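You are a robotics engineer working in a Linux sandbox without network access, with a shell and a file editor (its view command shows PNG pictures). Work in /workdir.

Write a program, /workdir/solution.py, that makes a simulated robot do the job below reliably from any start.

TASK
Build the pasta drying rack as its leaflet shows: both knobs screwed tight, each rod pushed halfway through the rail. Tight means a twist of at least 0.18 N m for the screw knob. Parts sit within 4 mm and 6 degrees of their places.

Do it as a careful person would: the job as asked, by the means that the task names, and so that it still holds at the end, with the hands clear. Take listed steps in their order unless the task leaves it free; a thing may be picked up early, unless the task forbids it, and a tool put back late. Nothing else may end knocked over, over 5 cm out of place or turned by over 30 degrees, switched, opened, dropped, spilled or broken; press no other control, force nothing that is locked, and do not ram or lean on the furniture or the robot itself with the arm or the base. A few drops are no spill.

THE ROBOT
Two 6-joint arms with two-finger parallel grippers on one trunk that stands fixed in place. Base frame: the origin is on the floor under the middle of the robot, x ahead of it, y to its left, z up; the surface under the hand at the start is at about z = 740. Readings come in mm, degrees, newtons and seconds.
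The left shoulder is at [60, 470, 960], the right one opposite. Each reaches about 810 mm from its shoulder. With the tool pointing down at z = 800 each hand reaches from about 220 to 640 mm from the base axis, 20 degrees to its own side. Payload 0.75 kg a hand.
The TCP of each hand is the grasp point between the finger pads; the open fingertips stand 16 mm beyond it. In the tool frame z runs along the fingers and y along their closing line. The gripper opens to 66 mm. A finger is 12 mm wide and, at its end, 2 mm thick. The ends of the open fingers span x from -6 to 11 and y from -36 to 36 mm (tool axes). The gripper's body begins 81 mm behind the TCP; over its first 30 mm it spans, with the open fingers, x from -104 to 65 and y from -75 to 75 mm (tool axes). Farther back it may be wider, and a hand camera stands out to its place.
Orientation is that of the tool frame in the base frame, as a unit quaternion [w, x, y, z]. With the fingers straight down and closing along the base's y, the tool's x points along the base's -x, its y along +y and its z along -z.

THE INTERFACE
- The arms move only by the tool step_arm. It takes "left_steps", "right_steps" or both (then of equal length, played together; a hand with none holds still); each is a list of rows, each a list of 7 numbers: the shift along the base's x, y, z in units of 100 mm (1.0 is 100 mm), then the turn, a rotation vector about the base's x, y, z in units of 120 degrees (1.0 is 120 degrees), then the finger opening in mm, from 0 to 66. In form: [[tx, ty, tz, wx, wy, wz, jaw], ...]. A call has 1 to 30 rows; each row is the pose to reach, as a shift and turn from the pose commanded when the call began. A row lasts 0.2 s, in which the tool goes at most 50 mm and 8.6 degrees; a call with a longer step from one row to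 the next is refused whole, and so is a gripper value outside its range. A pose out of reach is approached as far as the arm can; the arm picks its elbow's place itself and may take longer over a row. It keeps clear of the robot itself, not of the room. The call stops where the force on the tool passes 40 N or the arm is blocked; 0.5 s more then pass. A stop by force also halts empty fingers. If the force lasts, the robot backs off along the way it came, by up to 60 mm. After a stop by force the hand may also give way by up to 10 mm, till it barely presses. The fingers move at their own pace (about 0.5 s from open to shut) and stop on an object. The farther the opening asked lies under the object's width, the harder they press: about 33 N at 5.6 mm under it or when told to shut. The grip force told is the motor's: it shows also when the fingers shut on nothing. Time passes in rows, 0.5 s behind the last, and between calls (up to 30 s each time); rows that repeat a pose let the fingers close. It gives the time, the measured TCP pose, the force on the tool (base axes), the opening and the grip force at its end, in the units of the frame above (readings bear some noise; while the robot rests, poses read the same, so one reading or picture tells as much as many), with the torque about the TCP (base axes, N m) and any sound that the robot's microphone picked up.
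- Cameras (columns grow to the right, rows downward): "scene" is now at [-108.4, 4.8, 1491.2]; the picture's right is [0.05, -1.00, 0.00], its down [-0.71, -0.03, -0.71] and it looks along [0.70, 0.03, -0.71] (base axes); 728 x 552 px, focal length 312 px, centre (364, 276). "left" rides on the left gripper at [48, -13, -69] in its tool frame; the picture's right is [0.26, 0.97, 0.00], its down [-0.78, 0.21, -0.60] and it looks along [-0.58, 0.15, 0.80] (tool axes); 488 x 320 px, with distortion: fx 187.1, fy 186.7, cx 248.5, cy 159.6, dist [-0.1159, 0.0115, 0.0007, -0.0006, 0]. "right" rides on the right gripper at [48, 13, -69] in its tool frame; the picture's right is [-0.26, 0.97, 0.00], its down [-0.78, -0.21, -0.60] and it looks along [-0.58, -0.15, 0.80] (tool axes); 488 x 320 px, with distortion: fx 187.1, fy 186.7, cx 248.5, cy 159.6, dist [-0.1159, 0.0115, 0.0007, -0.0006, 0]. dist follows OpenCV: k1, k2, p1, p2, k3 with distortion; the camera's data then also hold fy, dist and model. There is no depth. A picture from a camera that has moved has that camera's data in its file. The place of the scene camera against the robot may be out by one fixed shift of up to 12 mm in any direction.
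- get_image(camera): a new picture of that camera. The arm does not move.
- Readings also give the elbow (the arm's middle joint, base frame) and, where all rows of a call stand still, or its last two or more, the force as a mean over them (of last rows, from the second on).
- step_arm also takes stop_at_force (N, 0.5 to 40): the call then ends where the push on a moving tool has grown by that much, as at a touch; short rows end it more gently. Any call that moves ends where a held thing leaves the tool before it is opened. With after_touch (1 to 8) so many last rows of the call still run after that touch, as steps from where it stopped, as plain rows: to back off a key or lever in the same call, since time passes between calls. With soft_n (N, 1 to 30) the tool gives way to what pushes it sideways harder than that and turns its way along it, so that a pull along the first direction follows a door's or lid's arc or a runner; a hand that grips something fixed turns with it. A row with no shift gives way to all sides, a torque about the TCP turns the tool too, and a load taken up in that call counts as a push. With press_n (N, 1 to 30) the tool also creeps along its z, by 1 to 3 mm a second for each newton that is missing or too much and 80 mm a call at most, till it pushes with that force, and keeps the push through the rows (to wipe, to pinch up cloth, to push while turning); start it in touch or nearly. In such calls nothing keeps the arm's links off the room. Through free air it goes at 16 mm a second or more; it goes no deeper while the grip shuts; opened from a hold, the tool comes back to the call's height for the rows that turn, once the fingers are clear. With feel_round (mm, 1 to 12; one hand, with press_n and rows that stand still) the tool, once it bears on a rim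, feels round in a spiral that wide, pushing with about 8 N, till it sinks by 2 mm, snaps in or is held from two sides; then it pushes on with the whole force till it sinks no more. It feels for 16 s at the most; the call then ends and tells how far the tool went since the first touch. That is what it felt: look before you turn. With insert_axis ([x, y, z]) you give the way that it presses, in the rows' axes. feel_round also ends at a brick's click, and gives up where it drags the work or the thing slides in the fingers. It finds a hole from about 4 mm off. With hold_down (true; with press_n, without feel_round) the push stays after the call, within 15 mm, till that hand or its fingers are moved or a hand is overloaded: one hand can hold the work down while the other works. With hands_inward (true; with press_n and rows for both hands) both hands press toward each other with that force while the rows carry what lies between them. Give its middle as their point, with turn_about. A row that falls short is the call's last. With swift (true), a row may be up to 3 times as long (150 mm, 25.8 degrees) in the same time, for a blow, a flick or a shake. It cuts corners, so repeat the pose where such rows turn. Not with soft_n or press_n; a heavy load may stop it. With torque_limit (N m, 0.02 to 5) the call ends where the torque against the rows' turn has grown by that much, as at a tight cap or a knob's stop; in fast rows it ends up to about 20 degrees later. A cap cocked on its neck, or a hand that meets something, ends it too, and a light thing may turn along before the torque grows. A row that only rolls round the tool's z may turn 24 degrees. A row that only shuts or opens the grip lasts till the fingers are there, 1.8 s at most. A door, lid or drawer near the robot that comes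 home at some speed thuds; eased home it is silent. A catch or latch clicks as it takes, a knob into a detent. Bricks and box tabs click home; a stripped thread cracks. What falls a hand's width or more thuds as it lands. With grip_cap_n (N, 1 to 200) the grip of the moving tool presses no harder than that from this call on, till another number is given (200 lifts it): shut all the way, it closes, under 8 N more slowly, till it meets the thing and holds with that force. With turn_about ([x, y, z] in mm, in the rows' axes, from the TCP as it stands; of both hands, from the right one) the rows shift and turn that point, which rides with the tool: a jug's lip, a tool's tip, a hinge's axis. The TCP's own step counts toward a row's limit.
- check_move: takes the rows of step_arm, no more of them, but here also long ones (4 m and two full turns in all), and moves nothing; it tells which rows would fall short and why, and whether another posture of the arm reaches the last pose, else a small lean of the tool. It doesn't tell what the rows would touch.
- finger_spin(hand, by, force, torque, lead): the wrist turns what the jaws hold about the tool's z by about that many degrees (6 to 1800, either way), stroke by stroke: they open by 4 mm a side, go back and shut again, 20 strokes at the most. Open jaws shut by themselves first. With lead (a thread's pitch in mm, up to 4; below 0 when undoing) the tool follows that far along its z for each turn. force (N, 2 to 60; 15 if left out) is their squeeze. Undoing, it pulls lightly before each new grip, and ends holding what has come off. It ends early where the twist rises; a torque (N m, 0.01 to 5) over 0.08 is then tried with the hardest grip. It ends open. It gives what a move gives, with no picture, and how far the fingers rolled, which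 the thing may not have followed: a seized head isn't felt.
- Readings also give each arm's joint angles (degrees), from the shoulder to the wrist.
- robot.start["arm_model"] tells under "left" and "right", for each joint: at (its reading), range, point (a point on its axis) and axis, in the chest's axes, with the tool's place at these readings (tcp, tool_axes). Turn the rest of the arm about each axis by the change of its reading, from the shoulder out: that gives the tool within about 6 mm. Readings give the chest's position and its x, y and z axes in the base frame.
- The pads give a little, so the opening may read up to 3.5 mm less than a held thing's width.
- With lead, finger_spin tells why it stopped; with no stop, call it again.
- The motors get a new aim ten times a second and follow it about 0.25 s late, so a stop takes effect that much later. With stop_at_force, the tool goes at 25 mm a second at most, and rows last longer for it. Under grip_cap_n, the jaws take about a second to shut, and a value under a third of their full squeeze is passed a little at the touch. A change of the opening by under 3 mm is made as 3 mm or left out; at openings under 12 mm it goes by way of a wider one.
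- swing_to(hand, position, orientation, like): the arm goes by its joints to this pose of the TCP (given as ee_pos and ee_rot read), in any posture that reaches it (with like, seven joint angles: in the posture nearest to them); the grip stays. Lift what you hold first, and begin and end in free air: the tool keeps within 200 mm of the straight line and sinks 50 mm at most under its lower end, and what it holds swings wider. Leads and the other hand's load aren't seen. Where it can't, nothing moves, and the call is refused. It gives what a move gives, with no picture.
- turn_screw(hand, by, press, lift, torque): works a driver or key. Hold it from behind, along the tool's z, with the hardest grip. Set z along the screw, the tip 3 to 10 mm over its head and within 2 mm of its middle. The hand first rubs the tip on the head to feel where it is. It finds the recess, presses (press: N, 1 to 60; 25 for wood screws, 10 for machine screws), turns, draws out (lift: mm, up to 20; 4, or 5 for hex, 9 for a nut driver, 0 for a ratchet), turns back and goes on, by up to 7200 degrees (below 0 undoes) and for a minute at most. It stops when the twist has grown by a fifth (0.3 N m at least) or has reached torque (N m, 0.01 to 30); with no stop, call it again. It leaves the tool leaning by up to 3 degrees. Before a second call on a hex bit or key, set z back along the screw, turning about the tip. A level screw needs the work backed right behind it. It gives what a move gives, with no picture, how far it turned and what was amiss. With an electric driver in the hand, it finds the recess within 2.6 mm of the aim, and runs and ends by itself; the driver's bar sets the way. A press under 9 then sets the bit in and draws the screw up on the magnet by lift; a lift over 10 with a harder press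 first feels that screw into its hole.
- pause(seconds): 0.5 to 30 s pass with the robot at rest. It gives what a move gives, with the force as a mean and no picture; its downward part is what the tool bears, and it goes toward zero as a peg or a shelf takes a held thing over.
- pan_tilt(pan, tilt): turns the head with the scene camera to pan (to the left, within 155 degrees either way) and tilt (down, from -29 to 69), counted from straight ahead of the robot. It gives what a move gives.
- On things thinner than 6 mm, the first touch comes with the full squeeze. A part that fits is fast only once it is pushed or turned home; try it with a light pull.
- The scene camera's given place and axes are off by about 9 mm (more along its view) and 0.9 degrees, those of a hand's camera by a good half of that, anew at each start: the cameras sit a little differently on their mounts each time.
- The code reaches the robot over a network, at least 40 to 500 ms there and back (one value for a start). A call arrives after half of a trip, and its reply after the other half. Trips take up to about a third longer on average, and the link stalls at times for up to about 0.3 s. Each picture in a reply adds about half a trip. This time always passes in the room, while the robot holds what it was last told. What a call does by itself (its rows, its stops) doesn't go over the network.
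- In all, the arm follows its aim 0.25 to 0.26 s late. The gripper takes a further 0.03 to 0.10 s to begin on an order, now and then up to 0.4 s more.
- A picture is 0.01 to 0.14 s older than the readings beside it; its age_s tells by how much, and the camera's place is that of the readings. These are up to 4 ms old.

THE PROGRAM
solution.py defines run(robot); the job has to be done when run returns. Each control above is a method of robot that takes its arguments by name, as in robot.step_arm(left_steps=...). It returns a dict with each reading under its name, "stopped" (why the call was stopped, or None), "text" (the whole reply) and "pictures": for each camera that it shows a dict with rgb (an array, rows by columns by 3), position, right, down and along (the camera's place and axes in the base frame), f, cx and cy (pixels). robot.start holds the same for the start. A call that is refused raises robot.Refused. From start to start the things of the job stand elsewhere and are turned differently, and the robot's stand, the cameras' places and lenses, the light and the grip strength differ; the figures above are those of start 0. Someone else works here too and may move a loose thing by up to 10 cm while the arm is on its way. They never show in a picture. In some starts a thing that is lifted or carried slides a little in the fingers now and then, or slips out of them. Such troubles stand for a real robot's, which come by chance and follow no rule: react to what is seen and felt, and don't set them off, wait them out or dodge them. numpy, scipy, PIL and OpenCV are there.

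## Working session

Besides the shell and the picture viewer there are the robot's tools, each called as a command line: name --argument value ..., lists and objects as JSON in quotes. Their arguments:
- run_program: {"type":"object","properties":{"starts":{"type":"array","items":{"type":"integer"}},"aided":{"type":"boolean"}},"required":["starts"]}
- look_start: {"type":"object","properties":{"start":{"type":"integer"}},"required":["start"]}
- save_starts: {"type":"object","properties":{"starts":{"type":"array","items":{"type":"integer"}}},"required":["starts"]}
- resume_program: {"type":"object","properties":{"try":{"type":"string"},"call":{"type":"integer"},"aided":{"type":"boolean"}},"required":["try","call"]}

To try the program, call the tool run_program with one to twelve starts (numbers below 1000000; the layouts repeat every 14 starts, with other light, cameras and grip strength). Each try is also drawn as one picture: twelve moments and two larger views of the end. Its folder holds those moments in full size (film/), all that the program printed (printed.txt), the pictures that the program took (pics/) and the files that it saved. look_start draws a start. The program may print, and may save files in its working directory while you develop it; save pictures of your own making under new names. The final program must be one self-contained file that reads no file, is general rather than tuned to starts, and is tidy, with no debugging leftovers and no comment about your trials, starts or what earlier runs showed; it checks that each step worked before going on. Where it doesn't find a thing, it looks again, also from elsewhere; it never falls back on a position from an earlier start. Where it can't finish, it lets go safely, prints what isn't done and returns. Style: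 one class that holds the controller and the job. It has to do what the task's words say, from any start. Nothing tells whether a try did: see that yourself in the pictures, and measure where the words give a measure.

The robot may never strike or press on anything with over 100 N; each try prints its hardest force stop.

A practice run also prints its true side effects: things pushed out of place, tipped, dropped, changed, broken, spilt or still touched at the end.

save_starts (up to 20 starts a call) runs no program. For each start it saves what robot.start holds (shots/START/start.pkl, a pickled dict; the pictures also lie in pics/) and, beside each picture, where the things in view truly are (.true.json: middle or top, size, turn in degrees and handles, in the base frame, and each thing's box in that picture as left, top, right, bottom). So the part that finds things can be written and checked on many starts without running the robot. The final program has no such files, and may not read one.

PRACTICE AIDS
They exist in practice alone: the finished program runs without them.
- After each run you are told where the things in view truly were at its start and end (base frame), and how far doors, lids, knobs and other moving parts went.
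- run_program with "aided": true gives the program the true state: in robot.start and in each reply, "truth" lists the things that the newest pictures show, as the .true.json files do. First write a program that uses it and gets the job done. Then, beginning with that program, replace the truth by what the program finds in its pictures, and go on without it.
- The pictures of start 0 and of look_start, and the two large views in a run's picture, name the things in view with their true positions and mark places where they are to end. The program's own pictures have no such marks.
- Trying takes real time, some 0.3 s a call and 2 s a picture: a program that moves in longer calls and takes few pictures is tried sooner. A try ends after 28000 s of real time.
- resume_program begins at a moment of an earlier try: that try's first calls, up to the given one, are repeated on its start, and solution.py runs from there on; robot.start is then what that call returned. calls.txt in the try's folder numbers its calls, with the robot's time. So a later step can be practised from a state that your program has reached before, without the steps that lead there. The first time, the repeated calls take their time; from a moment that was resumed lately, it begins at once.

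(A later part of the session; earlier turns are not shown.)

View /workdir/dev/m.png

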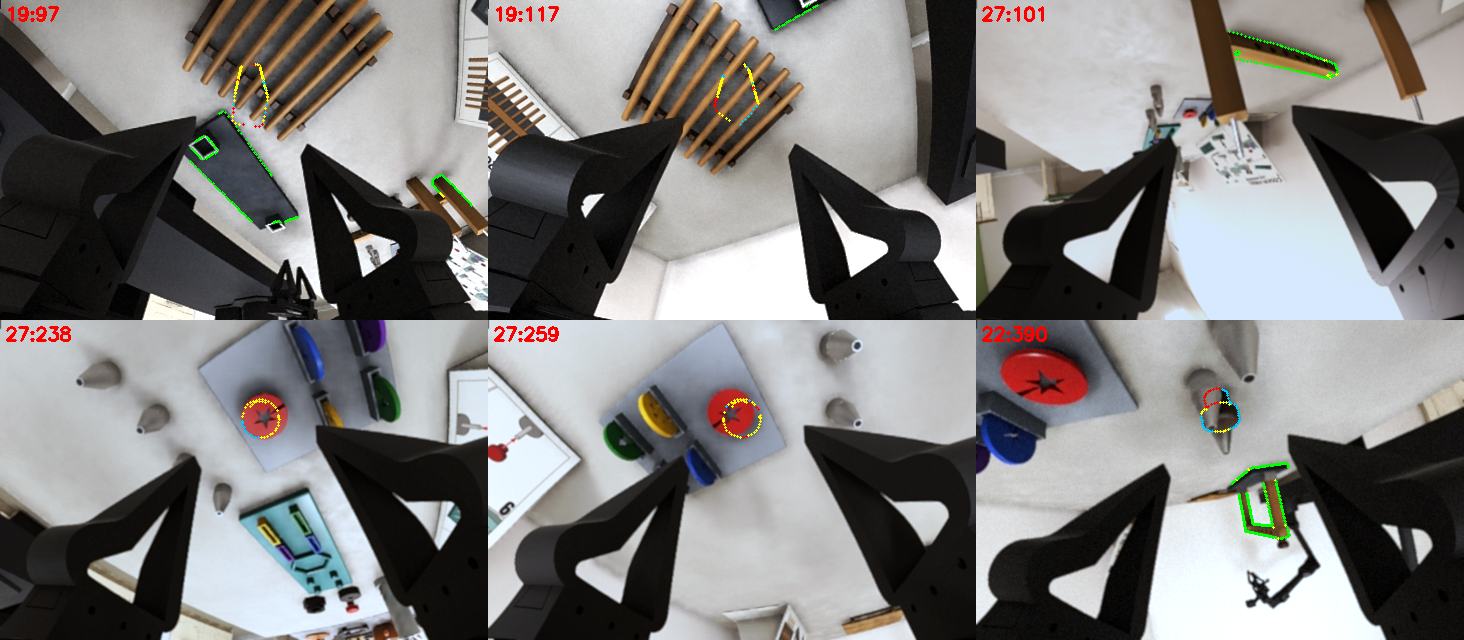

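```bash
cd /workdir && ls && wc -l src/*.py
```

```text
dev
pics
runs
shots
solution.py
src
start0
  387 src/a_geom.py
  359 src/b_see.py
  212 src/c_move.py
  110 src/d_job.py
   63 src/e_base.py
  201 src/f_hand.py
  190 src/g_build.py
   86 src/z_run.py
 1608 total
```

```bash
cd /workdir && cat src/a_geom.py
```

```text
"""Builds the pasta drying rack: posts, rail, knobs, then rods.

Lengths are in mm and angles in degrees. A pose is a 4x4 matrix, a twist a shift and a
rotation vector. One Kalman filter holds the arms' and cameras' errors and the pose of every
part; it is fed by fitting the parts' outlines to the edges in the pictures.
"""
from types import SimpleNamespace

import cv2
import numpy as np
from scipy.spatial.transform import Rotation

DEG = np.pi / 180
X, Y, Z = AXES = np.eye(3)
TABLE = 740.0
HANDS = ("left", "right")
SIDE = {"left": 1, "right": -1}
OTHER = {"left": "right", "right": "left"}
OPEN, PAD = 66.0, 9 * Z
PLATFORM = (np.array([[1, 0, 0, -110], [0, 1, 0, 0], [0, 0, 1, TABLE], [0, 0, 0, 1]]), np.array([290, 700, 95]))


class Setback(Exception):
    """A step did not work out and has to be tried afresh."""


def cheapest(plans):
    return min(filter(None, plans), key=lambda plan: plan.cost, default=None)


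# ---------------------------------------------------------------- poses

def unit(v):
    return v / np.maximum(np.linalg.norm(v, axis=-1, keepdims=True), 1e-9)


def pose(shift=(0, 0, 0), turn=(0, 0, 0)):
    """Pose(s) from a shift and a rotation vector."""
    shift, turn = np.broadcast_arrays(np.asarray(shift, float), np.asarray(turn, float))
    T = np.zeros(shift.shape[:-1] + (4, 4))
    R = Rotation.from_rotvec(turn.reshape(-1, 3) * DEG).as_matrix()
    T[..., :3, :3] = R.reshape(shift.shape + (3,))
    T[..., :3, 3] = shift
    T[..., 3, 3] = 1
    return T


def about(axis, angle):
    """Turn(s) about one axis."""
    return pose(turn=np.multiply.outer(angle, axis))


def turns(axis, n):
    return about(axis, np.arange(n) * 360 / n)


def twist(T):
    return np.r_[T[:3, 3], Rotation.from_matrix(T[:3, :3]).as_rotvec() / DEG]


def nudge(d):
    return pose(d[..., :3], d[..., 3:])


def inv(T):
    return np.linalg.inv(T)


def carry(T, points):
    """Points (n, 3) moved by pose(s) T."""
    return points @ np.swapaxes(T[..., :3, :3], -1, -2) + T[..., None, :3, 3]


def adjoint(T):
    """Maps a twist in the frame T to the same twist in the outer frame."""
    R = T[:3, :3]
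    return np.block([[R, np.cross(T[:3, 3], R.T).T * DEG], [np.zeros((3, 3)), R]])


def gap(A, B):
    """Distance and angle between two poses."""
    d = twist(inv(A) @ B)
    return np.linalg.norm(d[:3]), np.linalg.norm(d[3:])


# ---------------------------------------------------------------- the arm

SHOULDER = {h: np.array([60.0, 470.0 * SIDE[h], 960.0]) for h in HANDS}
UPPER_ARM, FOREARM, WRIST = np.array([59.55, 0, 300]), 300.0, 199.7
JOINT_RANGE = np.array([[-170, 170], [-95, 67], [18, 165], [-170, 170], [10, 113], [-170, 170]])
HOME = np.array([10.0, -20, 90, 0, 90, 0])
JOINT_AXIS = (2, 1, 1, 0, 1, 0)

# Standard deviations: joint offsets and their give under gravity, what these leave unexplained,
# the noise of a camera's pose, and the error of an outline.
JOINT_ERRORS = [1.2, 1.2, 1.2, 3, 3, 3, 0.01, 0.6, 0.5, 0.4, 0.4, 0.01]
SAG = np.array([0, 1.6, 0.6, 0.2, 0.2, 0])
FRICTION = np.array([0.17, 0.3, 0.15, 0.15, 0.2, 0.3])
LOAD_FRICTION = np.array([0, 0.9, 0.35, 0.1, 0.1, 0])
STIFFNESS = np.array([2.0, 3.0, 3.0, 0.5, 1.0, 0.5])
WOBBLE = [0.4, 0.4, 0.4, 0.1, 0.1, 0.1]
SHOT = [0.15, 0.15, 0.15, 0.06, 0.06, 0.06]
MODEL_ERROR = [0.15, 0.15, 0.15, 0.06, 0.06, 0.06]


def joint_signs(hand):
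    s = -SIDE[hand]
    return np.array([s, 1, 1, s, 1, s])


def links(hand, q):
    """Frames behind each of the six joints, and the tool's, for joint angles q (..., 6)."""
    angles = (q - [0, 0, 90, 0, 0, 0]) * joint_signs(hand)
    offsets = (SHOULDER[hand], 0 * X, UPPER_ARM, 0 * X, FOREARM * X, 0 * X)
    frames, T = [], np.eye(4)
    for j, offset in enumerate(offsets):
        T = T @ pose(offset, np.multiply.outer(angles[..., j], AXES[JOINT_AXIS[j]]))
        frames.append(T)
    return np.stack(frames + [T @ pose(WRIST * X, 90 * Y)], -3)


def tool_pose(hand, q):
    return links(hand, q)[..., 6, :, :]


def joint_twists(hand, F):
    """The twist that a degree of each joint makes, for the frames F."""
    return np.transpose([adjoint(F[j])[:, 3 + JOINT_AXIS[j]] for j in range(6)]) * joint_signs(hand)


def joint_angles(hand, T):
    """Joint angles for tool pose(s) T, elbow up and wrist bent down; NaN out of reach."""
    w = T[..., :3, 3] - WRIST * T[..., :3, 2] - SHOULDER[hand]
    d, a = np.linalg.norm(w, axis=-1), np.linalg.norm(UPPER_ARM)
    crank = np.arctan2(UPPER_ARM[0], UPPER_ARM[2])
    with np.errstate(invalid="ignore"):
        lift = np.arcsin(w[..., 2] / d) + np.arccos((a * a + d * d - FOREARM**2) / (2 * a * d))
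        bend = np.arccos((a * a + FOREARM**2 - d * d) / (2 * a * FOREARM))
    arm = np.stack([np.arctan2(w[..., 1], w[..., 0]), np.pi / 2 - lift - crank,
                    np.pi - bend + crank], -1) / DEG
    known = np.nan_to_num(arm)
    M = inv(about(Z, known[..., 0]) @ about(Y, known[..., 1] + known[..., 2] - 90))
    M = M @ T @ about(Y, -90)
    wrist = np.stack([np.arctan2(M[..., 1, 0], -M[..., 2, 0]),
                      np.arccos(np.clip(M[..., 0, 0], -1, 1)),
                      np.arctan2(M[..., 0, 1], M[..., 0, 2])], -1) / DEG
    return np.concatenate([arm, wrist], -1) * joint_signs(hand)


def loads(hand, q):
    """Gravity's torque on each joint, in parts of its largest."""
    F = links(hand, q)
    masses = [(1, UPPER_ARM * 0.7, 0.8), (2, 150 * X, 0.7), (6, -110 * Z, 1.0)]
    torque = np.zeros(np.shape(q))
    for link, centre, kg in masses:
        at = carry(F[..., link, :, :], centre[None])[..., 0, :]
        for j in range(min(link, 5) + 1):
            lever = np.cross(at - F[..., j, :3, 3], -Z)
            torque[..., j] += kg * (lever * F[..., j, :3, JOINT_AXIS[j]]).sum(-1)
    return torque * joint_signs(hand) / [1, 1100, 500, 90, 90, 90]


def chain(a, b, ra, rb, n):
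    """A row of balls (x, y, z, radius)."""
    return np.linspace([*a, ra], [*b, rb], n)


def hand_balls(hand, opening):
    """Balls that cover the gripper, in the tool frame."""
    finger = np.vstack([chain((2.5 + 2.5 * s, 1.5, 13), (2.5 + 20 * s, 15, -52), 4.5, 14, 11) for s in (-1, 1)]
                       + [chain((-20, 16, -68), (20, 16, -68), 14, 14, 3)])
    finger[:, 1] += opening / 2
    body = [(-80, 0, -103, 28), (-48, 0, -112, 26), (-5, 50, -100, 30), (-5, -50, -100, 30),
            (0, 0, -110, 36), (0, 0, -150, 38), (0, 0, -195, 40), (48, -13 * SIDE[hand], -92, 20)]
    return np.vstack([finger, finger * [1, -1, 1, 1], body])


# ---------------------------------------------------------------- the parts

WOOD, SLATE, BROWN, STEEL, HOLE, BARE = range(6)
SOCKET_X, SOCKET_FLOOR, COLLAR_TOP = 130.0, 18.0, 40.0
POST_HEIGHT, STUD_TOP = 150.0, 185.0
RAIL_HEIGHT, HOLE_PITCH = 24.0, 32.0
KNOB_SEAT, THREAD, STROKE, TIGHT = POST_HEIGHT + RAIL_HEIGHT, 6.0, 300.0, 0.27
ROD_HALF = 110.0
BENCH, BENCH_SKEW, TRAIL = 360 + 25j, -10.0, 140.0


def outline(centre, tangent, face1, face2, radius, material, flat=False):
    """Rows that describe points on a rounded edge between two faces, or on a flat marking."""
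    columns = np.broadcast_arrays(centre, tangent, face1, face2, np.array([radius, material, flat]))
    return np.hstack(columns).astype(float)


def box_outline(centre, half, radius, material):
    rows = []
    for a in range(3):
        length = half[a] - radius - 1.5
        along = np.linspace(-length, length, int(np.clip(length / 1.5, 7, 40)))[:, None] * AXES[a]
        for s, t in ((1, 1), (1, -1), (-1, 1), (-1, -1)):
            n1, n2 = s * AXES[a - 1], t * AXES[a - 2]
            corner = centre + (n1 + n2) * (np.array(half) - radius)
            rows.append(outline(corner + along, AXES[a], n1, n2, radius, material))
    return np.vstack(rows)


def circle(axis, n):
    """Radial and tangent directions round an axis."""
    radial = turns(axis, n)[:, :3, :3] @ np.roll(axis, 1)
    return radial, np.cross(axis, radial)


def cylinder_outline(axis, low, high, radius, rounding, material, n):
    along = np.linspace(low + rounding + 1, high - rounding - 1, int(np.clip((high - low) / 3, 3, 40)))
    rows = [outline(along[:, None] * axis, axis, 0 * X, 0 * X, radius, material)]
    radial, tangent = circle(axis, n)
    for end, s in ((low, -1), (high, 1)):
        rim = (end - s * rounding) * axis + (radius - rounding) * radial
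        rows.append(outline(rim, tangent, s * axis, radial, rounding, material))
    return np.vstack(rows)


def hole_outline(centre, normal, radius, n):
    radial, tangent = circle(normal, n)
    return outline(centre + radius * radial, tangent, normal, -radial, 0, HOLE, True)


def collar_outline(x):
    along = np.linspace(-13, 13, 9)[:, None]
    return np.vstack([outline([x, 0, 39.8] + 17.6 * n + along * np.cross(Z, n), np.cross(Z, n),
                              Z, n, 0, STEEL, True) for n in (X, Y, -X, -Y)])


def lattice(xs, ys, zs):
    return np.stack(np.meshgrid(xs, ys, zs), -1).reshape(-1, 3).astype(float)


def hold(width, opening, frames, point, tilts, pad=PAD):
    """Tool poses that pinch at a point of each frame, closing along its y, tilted from its -z."""
    tools = pose(point) @ about(Y, 180.0 - np.array(tilts)) @ pose(-pad)
    return SimpleNamespace(width=width, opening=opening, grips=(frames[:, None] @ tools).reshape(-1, 4, 4))


# For each kind of part: how many there are, boxes that hold it, balls that cover it, points inside
# it, the ways it can lie on the table (the first is the usual one), the ways to hold it, and its
# outline.
SHAPES = {
    "base": SimpleNamespace(
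        count=1, material=SLATE, inset=1,
        boxes=[((0, 0, 10), (155, 55, 8))] + [((s * SOCKET_X, 0, 29), (17.8, 17.8, 11)) for s in (-1, 1)],
        balls=np.zeros((0, 4)),
        inside=lattice(np.linspace(-149, 149, 9), (-49, -32, 32, 49), [9]),
        lies=[pose()],
        holds=[hold(35, 56, turns(Z, 4), 33 * Z, range(0, 71, 10))],
        outline=np.vstack([box_outline(10 * Z, (155, 55, 8), 2.5, SLATE),
                           collar_outline(SOCKET_X), collar_outline(-SOCKET_X)])),
    "rail": SimpleNamespace(
        count=1, material=WOOD, inset=1,
        boxes=[((0, 0, 0), (148, 13, 12))],
        balls=chain(-137 * X, 137 * X, 16, 16, 15),
        inside=lattice(np.linspace(-143, 143, 9), (-7, 7), (-5, 7)),
        lies=[pose(12 * Z), pose(13 * Z, 90 * X)],
        stands=[pose(12 * Z)], axis=0 * X,
        holds=[hold(25, 46, np.concatenate(turns(X, 4)[:, None] @ turns(Z, 2)), (-15, 0, 2), range(-30, 51, 10))],
        outline=np.vstack([box_outline(0 * Z, (148, 13, 12), 0.3, WOOD)]
                          + [hole_outline(s * SOCKET_X * X + 12 * n, n, 3.5, 8)
                             for s in (-1, 1) for n in (Z, -Z)])),
    "post": SimpleNamespace(
        count=2, material=WOOD, inset=1,
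        boxes=[((0, 0, 75), (13, 13, 75)), ((0, 0, 167.5), (3, 3, 17.5))],
        balls=chain(14 * Z, 172 * Z, 17, 16, 9),
        inside=lattice((-7, 7), (-7, 7), np.linspace(6, 144, 8)),
        lies=[pose(), pose((-75, 0, 13), 90 * Y)],
        stands=[pose()], axis=0 * X,
        holds=[hold(26, 50, turns(Z, 4), 126 * Z, range(-30, 61, 10)),
               hold(6, 36, turns(Z, 36), 170 * Z, range(30, 76, 5))],
        outline=box_outline(75 * Z, (13, 13, 75), 1.2, WOOD)),
    "rod": SimpleNamespace(
        count=7, material=WOOD, inset=2.5,
        boxes=[((0, 0, 0), (ROD_HALF, 6, 6))],
        balls=chain(-104 * X, 104 * X, 7, 7, 17),
        inside=lattice(np.linspace(-107, 107, 15), (-1.5, 1.5), [1]),
        lies=[pose(18 * Z), pose(6 * Z), pose(22 * Z)],
        stands=[pose(6 * Z)], axis=0 * X,
        holds=[hold(12, 22, turns(Z, 2)[k:k + 1], (-45, 0, -2), range(5, 36, 5)) for k in (0, 1)]
        + [hold(12, 22, turns(Z, 2), (0, 0, -2), range(-45, 46, 15))],
        outline=cylinder_outline(X, -ROD_HALF, ROD_HALF, 6, 1.5, WOOD, 16)),
    "knob": SimpleNamespace(
        count=2, material=BROWN, inset=4.5,
        boxes=[((0, 0, 22), (16, 16, 6)), ((0, 0, 8), (10, 10, 8))],
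        balls=np.array([[0, 0, 16, 18.0]]),
        inside=np.vstack([12 * circle(Z, 12)[0] + 22 * Z, 5 * circle(Z, 6)[0] + 10 * Z, [25 * Z]]),
        lies=[pose(), pose(28 * Z, 180 * X), pose((-15, 0, 9.5), 70 * Y)],
        stands=[pose(), pose((-15, 0, 9.5), 70 * Y)], axis=Z,
        holds=[hold(32, 52, turns(Z, 24), 22 * Z, tilts, 4 * Z) for tilts in (range(0, 61, 15), range(120, 151, 15))],
        outline=np.vstack([cylinder_outline(Z, 16, 28, 15.4, 2.5, BROWN, 36),
                           cylinder_outline(Z, 0, 17, 10, 1.3, BROWN, 24)])),
}


# ---------------------------------------------------------------- pictures

def camera_pose(picture):
    R = np.transpose([picture["right"], picture["down"], picture["along"]])
    return pose(picture["position"], Rotation.from_matrix(R).as_rotvec() / DEG)


def project(lens, points):
    """Pixels of points in the camera's frame."""
    xy = points[..., :2] / np.maximum(points[..., 2:], 1.0)
    r2 = np.minimum((xy**2).sum(-1, keepdims=True), 9)
    k1, k2, p1, p2, k3 = lens.dist
    p = np.array([p2, p1])
    xy = xy * (1 + r2 * (k1 + r2 * (k2 + r2 * k3)) + 2 * (xy @ p)[..., None]) + r2 * p
    return xy * lens.focal + lens.centre


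def in_picture(lens, points, border=4):
    uv = project(lens, points)
    inside = ((uv > border) & (uv < lens.size - 1 - border)).all(-1)
    return inside & (points[..., 2] > 15) & (points[..., 2] > 0.4 * np.linalg.norm(points, axis=-1))


def looks_like(material, colour):
    """Whether white-balanced colours can belong to a material."""
    r, g, b = np.moveaxis(colour, -1, 0)
    light = (r + g + b) / 3
    yellow, red = (g - b) / (3 * light + 0.1), (r - g) / (3 * light + 0.1)
    if material == WOOD:
        return (yellow > 0.11 - 0.075 * light) & (red > 0.035) & (r > 0.15)
    if material == BROWN:
        return (red > 0.03) & (yellow < 0.12 - 0.09 * light) & (light < 0.75)
    if material == BARE:
        return (np.abs(red) < 0.025) & (np.abs(yellow) < 0.035) & (light > 0.6)
    return (np.abs(red + 0.01) < 0.06) & (np.abs(yellow) < 0.08) & (light < 0.5)


def sample(image, uv):
    return cv2.remap(image, uv.astype(np.float32), None, cv2.INTER_CUBIC, borderMode=cv2.BORDER_REPLICATE)


def edge_candidates(image, uv, normal, material, reach):
    """Up to four edges of the right kind along each outward normal, in pixels from uv."""
    s = np.arange(-reach - 3, reach + 3.01, 0.5)
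    line = uv[:, None] + s[:, None] * normal[:, None]
    profile = sum(sample(image, line + k * normal[:, None, ::-1] * [-1, 1]) for k in (-1, 0, 1)) / 3
    step, inner, outer = profile[:, 6:-2] - profile[:, 2:-6], profile[:, :-8], profile[:, 8:]
    rise, strength = step.mean(-1), np.linalg.norm(step, axis=-1)
    wood_in, wood_out = looks_like(WOOD, inner), looks_like(WOOD, outer)
    warm_in, warm_out = ((c[..., 0] - c[..., 2]) / (c.sum(-1) + 0.1) for c in (inner, outer))
    fits = np.choose(material[:, None], [
        (wood_in | (warm_in > 0.06) & (warm_out < 0.035)) & ~wood_out,
        looks_like(SLATE, inner) & ~wood_out & (rise > 0.12),
        ((warm_in > 0.03) | (inner.mean(-1) < 0.15)) & (rise > 0.05 + 0.15 * inner.mean(-1)),
        ~wood_in & looks_like(SLATE, outer) & (rise < -0.08),
        wood_in & (rise < -0.25 * inner.mean(-1))])
    a, b, c = strength[:, :-2], strength[:, 1:-1], strength[:, 2:]
    peak = (b > a) & (b >= c) & (b > 0.1) & fits[:, 1:-1]
    found = np.where(peak, s[5:-5] + 0.25 * (a - c) / np.minimum(a - 2 * b + c, -1e-6), 1e3)
    nearest = np.argsort(np.abs(found), axis=1)[:, :4]
    return np.take_along_axis(found, nearest, 1), np.take_along_axis(np.sign(rise[:, 1:-1]), nearest, 1)


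def rays(lens):
    """Directions, in the camera's frame, of every second pixel."""
    uv = lattice(*(np.arange(0, n, 2) + 0.5 for n in lens.size), [0])[:, :2]
    xy = (uv - lens.centre) / lens.focal
    for _ in range(25):
        xy += (uv - project(lens, np.c_[xy, np.ones(len(xy))] * 10)) / lens.focal
    return unit(np.c_[xy, np.ones(len(xy))])


def hidden(points, eye, boxes, balls):
    """Which lines of sight from points (..., 3) to the eye meet a box or a ball."""
    ray = eye - points
    length = np.linalg.norm(ray, axis=-1, keepdims=True)
    ray = ray / length
    along = ray @ balls[:, :3].T - (ray * points).sum(-1, keepdims=True)
    away = (balls[:, :3]**2).sum(-1) - 2 * points @ balls[:, :3].T + (points**2).sum(-1, keepdims=True)
    along_ray = np.clip(along, 0, length - 12)
    blocked = (away - along_ray * (2 * along - along_ray) < balls[:, 3]**2).any(-1)
    for T, half in boxes:
        start, d = (points - T[:3, 3]) @ T[:3, :3], ray @ T[:3, :3] + 1e-9
        enter = ((-np.sign(d) * half - start) / d).max(-1)
        leave = ((np.sign(d) * half - start) / d).min(-1)
        blocked |= (leave > np.maximum(enter, 0.5)) & (enter < length[..., 0])
    return blocked
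```

```bash
cd /workdir && cat src/b_see.py
```

```text
class PastaRack:
    """The controller and the job."""

    def __init__(self, robot):
        self.robot = robot
        self.rng = np.random.default_rng(0)
        self.nodes, self.P = {}, np.zeros((0, 0))
        self.lens, self.white, self.fixtures = {}, {}, {"platform": PLATFORM}
        self.aim, self.jaw = {}, {hand: OPEN for hand in HANDS}
        self.heading = {hand: np.ones(6, int) for hand in HANDS}
        self.trim = {hand: np.zeros((2, 6)) for hand in HANDS}
        self.seats, self.tight, self.suspects, self.bench = {}, set(), set(), pose()
        self.q, self.opening, self.errors, self.visited = {}, {}, {}, {hand: [HOME] for hand in HANDS}
        for hand in HANDS:
            self.add(hand + " stand", None, pose(SHOULDER[hand]), [5, 5, 5, 0.3, 0.3, 0.01])
            self.add(hand, hand + " stand", pose(), WOBBLE)
            self.errors[hand] = self.add(hand + " joints", None, None, JOINT_ERRORS)
            self.errors[hand].value = np.zeros(12)
        self.read(robot.start)
        for hand in HANDS:
            self.mount(hand, robot.start["pictures"][hand])

    # ------------------------------------------------------------ the filter

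    def add(self, name, parent, T, sigma, kind=None):
        """Enters a frame into the filter, or enters it anew, with fresh uncertainty."""
        if name in self.nodes:
            slot = self.nodes[name].slot
        else:
            slot = slice(len(self.P), len(self.P) + len(sigma))
            self.P = np.pad(self.P, (0, len(sigma)))
        self.P[slot], self.P[:, slot] = 0, 0
        self.P[slot, slot] = np.diag(np.square(sigma)) if np.ndim(sigma) == 1 else sigma
        self.nodes[name] = SimpleNamespace(parent=parent, T=T, slot=slot, kind=kind)
        return self.nodes[name]

    def mount(self, camera, picture):
        T = camera_pose(picture)
        self.lens[camera] = SimpleNamespace(
            focal=np.array([picture["f"], picture.get("fy", picture["f"])]),
            centre=np.array([picture["cx"], picture["cy"]]) - 0.5,
            dist=picture.get("dist", np.zeros(5)), size=np.array(picture["rgb"].shape[1::-1]),
            noise=1 if camera in HANDS else 3)
        if camera in HANDS:
            self.lens[camera].mount = inv(tool_pose(camera, self.q[camera])) @ T
            self.add(camera + " camera", camera, self.lens[camera].mount, [4, 4, 9, 0.5, 0.5, 0.5])
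        else:
            self.add(camera + " camera", None, T, [8, 8, 16, 0.8, 0.8, 0.8])

    def read(self, reply):
        self.reply = reply
        for hand in HANDS:
            w, *xyz = reply[hand + "_ee_rot"]
            told = pose(reply[hand + "_ee_pos"], Rotation.from_quat([*xyz, w]).as_rotvec() / DEG)
            self.locate(hand, np.delete(np.array(reply[hand + "_joint angles"], float), 2), 0.035, told)
            self.opening[hand] = reply[hand + "_gripper_width"]

    def locate(self, hand, q, sigma, told):
        """Takes in joint angles of some accuracy, refined by the tool's pose as it is told."""
        F = links(hand, q)
        weight = np.array([10, 10, 10, 15, 15, 15])
        J = adjoint(inv(F[6])) @ joint_twists(hand, F) * weight[:, None]
        q = q + np.linalg.solve(J.T @ J + np.eye(6) / sigma**2, J.T @ (twist(inv(F[6]) @ told) * weight))
        node, keep = self.nodes[hand], np.exp(-np.linalg.norm(q - self.q.get(hand, q)) / 80)
        node.T = nudge(keep * twist(node.T))
        self.P[node.slot] *= keep
        self.P[:, node.slot] *= keep
        self.P[node.slot, node.slot] += (1 - keep**2) * np.diag(np.square(WOBBLE))
        self.q[hand] = q

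    def true_angles(self, hand, q):
        offset, give = self.errors[hand].value.reshape(2, 6)
        return q + offset + give * loads(hand, q)

    def true_links(self, hand, q):
        stand = self.nodes[hand + " stand"].T @ pose(-SHOULDER[hand])
        F = stand @ links(hand, self.true_angles(hand, q))
        F[..., 6, :, :] = F[..., 6, :, :] @ self.nodes[hand].T
        return F

    def where(self, name):
        if name is None:
            return np.eye(4)
        if name in HANDS:
            return self.true_links(name, self.q[name])[6]
        return self.where(self.nodes[name].parent) @ self.nodes[name].T

    def sensitivity(self, name):
        """How a frame moves, as a twist in the base frame, with each entry of the state."""
        if name is None:
            return np.zeros((6, len(self.P)))
        node = self.nodes[name]
        G = self.sensitivity(node.parent)
        G[:, node.slot] += adjoint(self.where(name))
        if name in HANDS:
            J = joint_twists(name, self.true_links(name, self.q[name]))
            G[:, self.errors[name].slot] = np.hstack([J, J * loads(name, self.q[name])])
        return G

    def relative(self, name, viewer):
        """A frame's pose in another one, and how that pose moves with the state."""
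        T = self.where(name)
        G = adjoint(inv(T)) @ (self.sensitivity(name) - self.sensitivity(viewer))
        return inv(self.where(viewer)) @ T, G

    def doubt(self, name, viewer):
        G = self.relative(name, viewer)[1]
        return G @ self.P @ G.T

    def fuse(self, name, viewer, measured, information, gradient):
        """Iterated Kalman update with a measurement of one frame's pose in another."""
        total = np.zeros(len(self.P))
        for _ in range(3):
            T, G = self.relative(name, viewer)
            gain = self.P @ G.T @ inv(np.eye(6) + information @ G @ self.P @ G.T)
            step = gain @ (gradient + information @ (G @ total - twist(inv(measured) @ T))) - total
            total += step
            for node in self.nodes.values():
                if node.T is None:
                    node.value += step[node.slot]
                else:
                    node.T = node.T @ nudge(step[node.slot])
        self.P -= gain @ information @ G @ self.P
        self.P = (self.P + self.P.T) / 2

    # ------------------------------------------------------------ seeing

    def parts(self, kind=None):
        return [n for n, node in self.nodes.items() if node.kind and kind in (None, node.kind)]

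    def loose(self, kind=None):
        return [n for n in self.parts(kind) if self.nodes[n].parent is None]

    def mounted(self, kind=None):
        return [n for n in self.parts(kind) if self.nodes[n].parent not in (None, *HANDS)]

    def boxes(self, names, grow=0.0):
        return [(T @ pose(centre), np.add(half, grow)) for n in names for T in [self.where(n)]
                for centre, half in SHAPES[self.nodes[n].kind].boxes]

    def balls(self, hand, q=None, opening=None, load=None):
        """Balls that cover an arm at joint angles q, and those of its load (in the tool frame)."""
        F = self.true_links(hand, self.q[hand] if q is None else q)
        tool = hand_balls(hand, self.opening[hand] if opening is None else opening)
        groups = [(1, np.vstack([chain(0 * X, 300 * Z, 50, 35, 6), [*UPPER_ARM, 50]])), (2, chain(0 * X, 250 * X, 50, 42, 6)),
                  (6, tool if load is None else np.vstack([tool, load]))]
        centres = np.concatenate([carry(F[..., k, :, :], b[:, :3]) for k, b in groups], -2)
        radii = np.concatenate([b[:, 3] for _, b in groups])
        return np.concatenate([centres, np.broadcast_to(radii[:, None], centres[..., :1].shape)], -1)

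    def photo(self, camera):
        """A picture, white-balanced on the bare table."""
        picture = self.robot.get_image(camera=camera)["pictures"][camera]
        if camera in HANDS:
            self.locate(camera, self.q[camera], 0.3, camera_pose(picture) @ inv(self.lens[camera].mount))
        elif camera not in self.lens:
            self.mount(camera, picture)
        self.add("shot", camera + " camera", pose(), SHOT)
        view = SimpleNamespace(lens=self.lens[camera], T=self.where("shot"),
                               balls=np.vstack([self.balls(h) for h in HANDS]))
        table = lattice(np.arange(240, 760, 15), np.arange(-400, 500, 15), [TABLE])
        table = carry(inv(view.T), table[~hidden(table, view.T[:3, 3], self.boxes(self.parts(), 10), view.balls)])
        u, v = project(view.lens, table[in_picture(view.lens, table)]).astype(int).T
        if len(u) > 60 or camera not in self.white:
            colours = picture["rgb"][v, u].astype(np.float32)
            self.white[camera] = np.median(colours[colours.sum(1) >= np.median(colours.sum(1))], 0)
        view.image = picture["rgb"] / self.white[camera]
        return view

    def contour(self, view, kind, T, boxes):
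        """The visible outline of a part at pose T: points in its frame, pixels, outward normals."""
        shape, seen_from = SHAPES[kind], inv(view.T) @ T
        rows = np.vstack([shape.outline, shape.outline[shape.outline[:, 14] == 0]])
        centre, tangent, face1, face2 = rows[:, :12].reshape(-1, 4, 3).transpose(1, 0, 2)
        sight = unit(inv(seen_from)[:3, 3] - centre)
        out = unit(np.cross(tangent, sight))
        out[len(shape.outline):] *= -1
        flat = rows[:, 14] == 1
        out[flat] = face2[flat]
        keep = np.minimum((out * face1).sum(1), (out * face2).sum(1)) >= 0
        facing = np.array([(sight * face1).sum(1), (sight * face2).sum(1)])
        keep &= (np.abs(facing).max(0) > 0.1) | ~face1.any(1)
        # Seen at a grazing angle, the slate mirrors the table.
        keep &= (facing.max(0) > 0.25) | (rows[:, 13] != SLATE)
        keep[flat] = facing[0, flat] > 0.25
        points = centre + rows[:, 12:13] * out
        keep &= in_picture(view.lens, carry(seen_from, points))
        own = [(T @ pose(c), np.subtract(half, shape.inset)) for c, half in shape.boxes]
        keep[keep] = ~hidden(carry(T, points[keep]), view.T[:3, 3], boxes + own, view.balls)
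        points, tangent, out = points[keep], tangent[keep], out[keep]
        uv, ahead, beside = (project(view.lens, carry(seen_from, points + d))
                             for d in (0, 0.1 * tangent, 0.1 * out))
        normal = unit((ahead - uv)[:, ::-1] * [1, -1])
        normal *= np.sign((normal * (beside - uv)).sum(1))[:, None]
        weight = np.minimum(1, 10 * np.linalg.norm(ahead - uv, axis=1))
        return points, uv, normal, rows[keep, 13].astype(int), weight

    def fit(self, view, kind, start, doubt, boxes, x=np.zeros(6), limit=30):
        """Fits a part's outline to a picture, given a pose with this covariance and a first guess."""
        prior, reach, spread = inv(doubt + 1e-6 * np.eye(6)), None, 0
        for _ in range(6):
            T = start @ nudge(x)
            points, uv, normal, material, weight = self.contour(view, kind, T, boxes)
            if len(points) < 8:
                return SimpleNamespace(T=start, shown=0, matched=0, share=0, wrong=0, score=0, spread=spread, shift=0)
            moved = project(view.lens, carry(inv(view.T) @ T @ nudge(0.01 * np.eye(6)), points))
            J = ((moved - uv) * normal).sum(-1).T / 0.01
            first = reach is None
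            if first:
                spread = np.sqrt(((J @ doubt) * J).sum(1).max())
                reach = np.clip(3 * spread, 3, limit)
            found, polarity = edge_candidates(view.image, uv, normal, material, int(reach))
            d = np.zeros(8)
            if first:
                guesses = self.rng.multivariate_normal(np.zeros(6), doubt, int(50 * reach), method="eigh")
                guesses *= min(1, reach / spread / 2.5)
                guesses[0] = 0
                miss = np.abs((guesses @ J.T)[..., None] - found).min(-1)
                score = np.exp(-miss**2 / (0.03 * reach**2 + 1)) @ weight
                d[:6] = guesses[(score - 0.1 * ((guesses @ prior) * guesses).sum(1)).argmax()]
            for k in range(7):
                pick = np.abs(found - (J @ d[:6])[:, None]).argmin(1)[:, None]
                K = np.c_[J, np.ones(len(J)), np.take_along_axis(polarity, pick, 1)]
                offset = np.take_along_axis(found, pick, 1)[:, 0]
                miss = offset - K @ d
                w = np.clip(1 - (miss / max(1.3, 0.45 * reach * 0.8**k))**2, 0, 1)**2 * weight / 0.4**2
                A, b = K.T @ (w[:, None] * K) + np.diag([0] * 6 + [16, 10]), K.T @ (w * offset)
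                d = np.linalg.solve(A + np.pad(prior, (0, 2)), b - np.r_[prior @ x, 0, 0])
            x = x + d[:6]
            if reach <= 3 and not first:
                break
            reach = max(3, reach / 2.5)
        good = np.abs(offset - K @ d) < 1
        across = (J @ d[:6])[:, None, None] + np.array([[-2.0], [2.0]])
        inner, outer = sample(view.image, uv[:, None] + across * normal[:, None]).transpose(1, 0, 2)
        wrong = (~good & (material == SHAPES[kind].material) & ~looks_like(SHAPES[kind].material, inner)
                 & (np.linalg.norm(inner - outer, axis=1) < 0.3 * outer.mean(1)) & (inner.mean(1) > 0.3))
        # The edges' brightness bias is eliminated, and neighbouring points count as alike in their errors.
        bias = A[:6, 6:] @ inv(A[6:, 6:])
        A, b = A[:6, :6] - bias @ A[6:, :6], b[:6] - bias @ b[6:]
        temper = inv((1 + good.sum() / 50) * view.lens.noise**2 * np.eye(6) + A @ np.diag(np.square(MODEL_ERROR)))
        return SimpleNamespace(T=start @ nudge(x), about=T, information=temper @ A, gradient=temper @ b,
                               shown=len(good), matched=good.sum(), share=good.mean(), wrong=wrong.mean(),
                               score=good.sum() - wrong.sum() - 0.5 * x @ prior @ x, spread=spread, shift=np.abs(J @ x).max(),
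                               surprise=np.sqrt(x @ prior @ x), uv=uv, good=good, miss=offset - K @ d, bad=wrong, points=points)

    def track(self, view, names, play):
        """Updates the filter with these parts' outlines in the newest picture.

        For some parts, play holds the covariance of a shift that they may have made, along with
        all that is mounted on them.
        """
        results, shifts = {}, np.zeros_like(self.P)
        for name, covariance in play.items():
            shifts[self.nodes[name].slot, self.nodes[name].slot] = covariance
        for name in names:
            G = self.relative(name, "shot")[1]
            still, doubt = G @ self.P @ G.T, G @ (self.P + shifts) @ G.T
            given = (view, self.nodes[name].kind, self.where(name), doubt,
                     self.boxes([n for n in self.parts() if n != name], 1.5))
            fit = self.fit(*given)
            for guess in self.rng.multivariate_normal(np.zeros(6), doubt, int(min(2 * fit.spread, 30)), method="eigh"):
                if fit.share < 0.8 or fit.wrong > 0.04:
                    fit = max(fit, self.fit(*given, guess, 12), key=lambda f: f.score)
            fit.seen = (fit.matched >= 10 + fit.shift / 2 and fit.share > min(0.35 + 0.03 * fit.shift, 0.65)
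                        and fit.wrong < 0.12 and fit.surprise < 7)
            if fit.seen:
                pull = fit.gradient + fit.information @ twist(inv(self.where(name)) @ fit.about)
                stayed, moved = (pull @ S @ np.linalg.solve(M, pull) - np.linalg.slogdet(M)[1]
                                 for S in (still, doubt) for M in [np.eye(6) + fit.information @ S])
                fit.moved = moved > stayed + 3
                if fit.moved:
                    made = shifts * G.any(0)
                    self.P, shifts = self.P + made, shifts - made
                self.fuse(name, "shot", inv(view.T) @ fit.about, fit.information, fit.gradient)
                view.T = self.where("shot")
            results[name] = fit
        return results

    def look(self, camera, names=None, play={}):
        view = self.photo(camera)
        if self.mounted():
            play = {"base 1": self.resting(self.where("base 1"), 2, spin=1), **play}
        view.fits = self.track(view, self.parts() if names is None else names, play)
        return view

    def evidence(self, view, material, known):
        """For each pixel, how much it speaks for a part of this material that isn't known yet."""
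        eye = view.T[:3, 3]
        far = eye + 2000 * rays(view.lens) @ view.T[:3, :3].T

        def covered(boxes, balls):
            mask = np.concatenate([hidden(chunk, eye, boxes, balls) for chunk in np.array_split(far, 20)])
            mask = mask.reshape(view.lens.size[::-1] // 2).astype(np.uint8)
            return cv2.resize(mask, tuple(view.lens.size), interpolation=cv2.INTER_NEAREST) > 0

        alike = [n for n in known if SHAPES[self.nodes[n].kind].material != SLATE]
        dark = [] if material == WOOD else [box for n, box in self.fixtures.items() if n.startswith(("platform", "rest"))]
        value = np.where(looks_like(BARE, view.image), -1.5, -0.3)
        value[covered(self.boxes(known, 2), view.balls[:0])] = 0
        value[looks_like(material, view.image)] = 1
        value[covered(self.boxes(alike, 3) + dark, view.balls)] = 0
        return cv2.GaussianBlur(value, (0, 0), 0.7)

    def search(self, kind, views, count, lies):
        """Poses of up to so many parts of a kind that these pictures show and the filter lacks."""
        shape, known = SHAPES[kind], self.parts()
        maps = [self.evidence(view, shape.material, known) for view in views]

        def support(points):
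            total = 0
            for view, value in zip(views, maps):
                local = carry(inv(view.T), points.reshape(-1, 3))
                uv = np.clip(project(view.lens, local).round().astype(int), 0, view.lens.size - 1)
                total = total + value[uv[:, 1], uv[:, 0]] * in_picture(view.lens, local, 0)
            return total.reshape(points.shape[:-1])

        guesses = []
        for lie in lies:
            spots = lattice(np.arange(190, 820, 3), np.arange(-600, 700, 3), [TABLE])
            spots = spots[np.argsort(-support(spots + carry(lie, shape.inside).mean(0)))[:2500]]
            x = np.c_[np.repeat(spots, 12, 0), self.rng.uniform(-180, 180, 12 * len(spots))]
            for spread in (3, 2, 1, 1):
                T = pose(x[:, :3], x[:, 3:] * Z) @ lie
                score = support(carry(T, shape.inside)).mean(1)
                cell = np.round(np.c_[x[:, :2] / 12, x[:, 3] % 180 / 20])
                order = np.argsort(-score)
                best = order[np.sort(np.unique(cell[order], axis=0, return_index=True)[1])[:300]]
                x = np.vstack([x[best], np.repeat(x[best], 20, 0)
                               + spread * self.rng.normal(size=(20 * len(best), 4)) * [1, 1, 0, 1.5]])
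            guesses += [(score[k], T[k]) for k in best if score[k] > 0.3]

        def clash(A, B, within):
            a, b = carry(A, shape.inside), carry(B, shape.inside)
            return (np.linalg.norm(a[:, None] - b, axis=-1).min(1) < within).mean() > 0.4

        tried, fitted = [], []
        for _, T in sorted(guesses, key=lambda g: -g[0]):
            if len(tried) < 5 + 3 * count and not any(clash(T, other, 8) for other in tried):
                tried.append(T)
                for view in views + views:
                    fit = self.fit(view, kind, T, self.resting(T, 2.5), self.boxes(known, 1.5))
                    T = fit.T if fit.share > 0.45 else T
                fits = [self.fit(view, kind, T, self.resting(T, 2.5), self.boxes(known, 1.5)) for view in views]
                if max(f.share * (f.matched >= 20) for f in fits) > 0.6:
                    fitted.append((sum(1.5 * f.matched - 0.5 * f.shown for f in fits), T))
        found = []
        for score, T in sorted(fitted, key=lambda g: -g[0]):
            if score > 0 and len(found) < count and not any(clash(T, other, 14) for other in found):
                found.append(T)
        return found

    @staticmethod
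    def resting(T, sigma, level=0.05, spin=None):
        """Covariance, in its own frame, of a part that lies on the table at about this pose."""
        turn = np.kron(np.eye(2), T[:3, :3].T)
        return turn @ np.diag(np.square([sigma, sigma, level, level, level, spin or sigma])) @ turn.T
```

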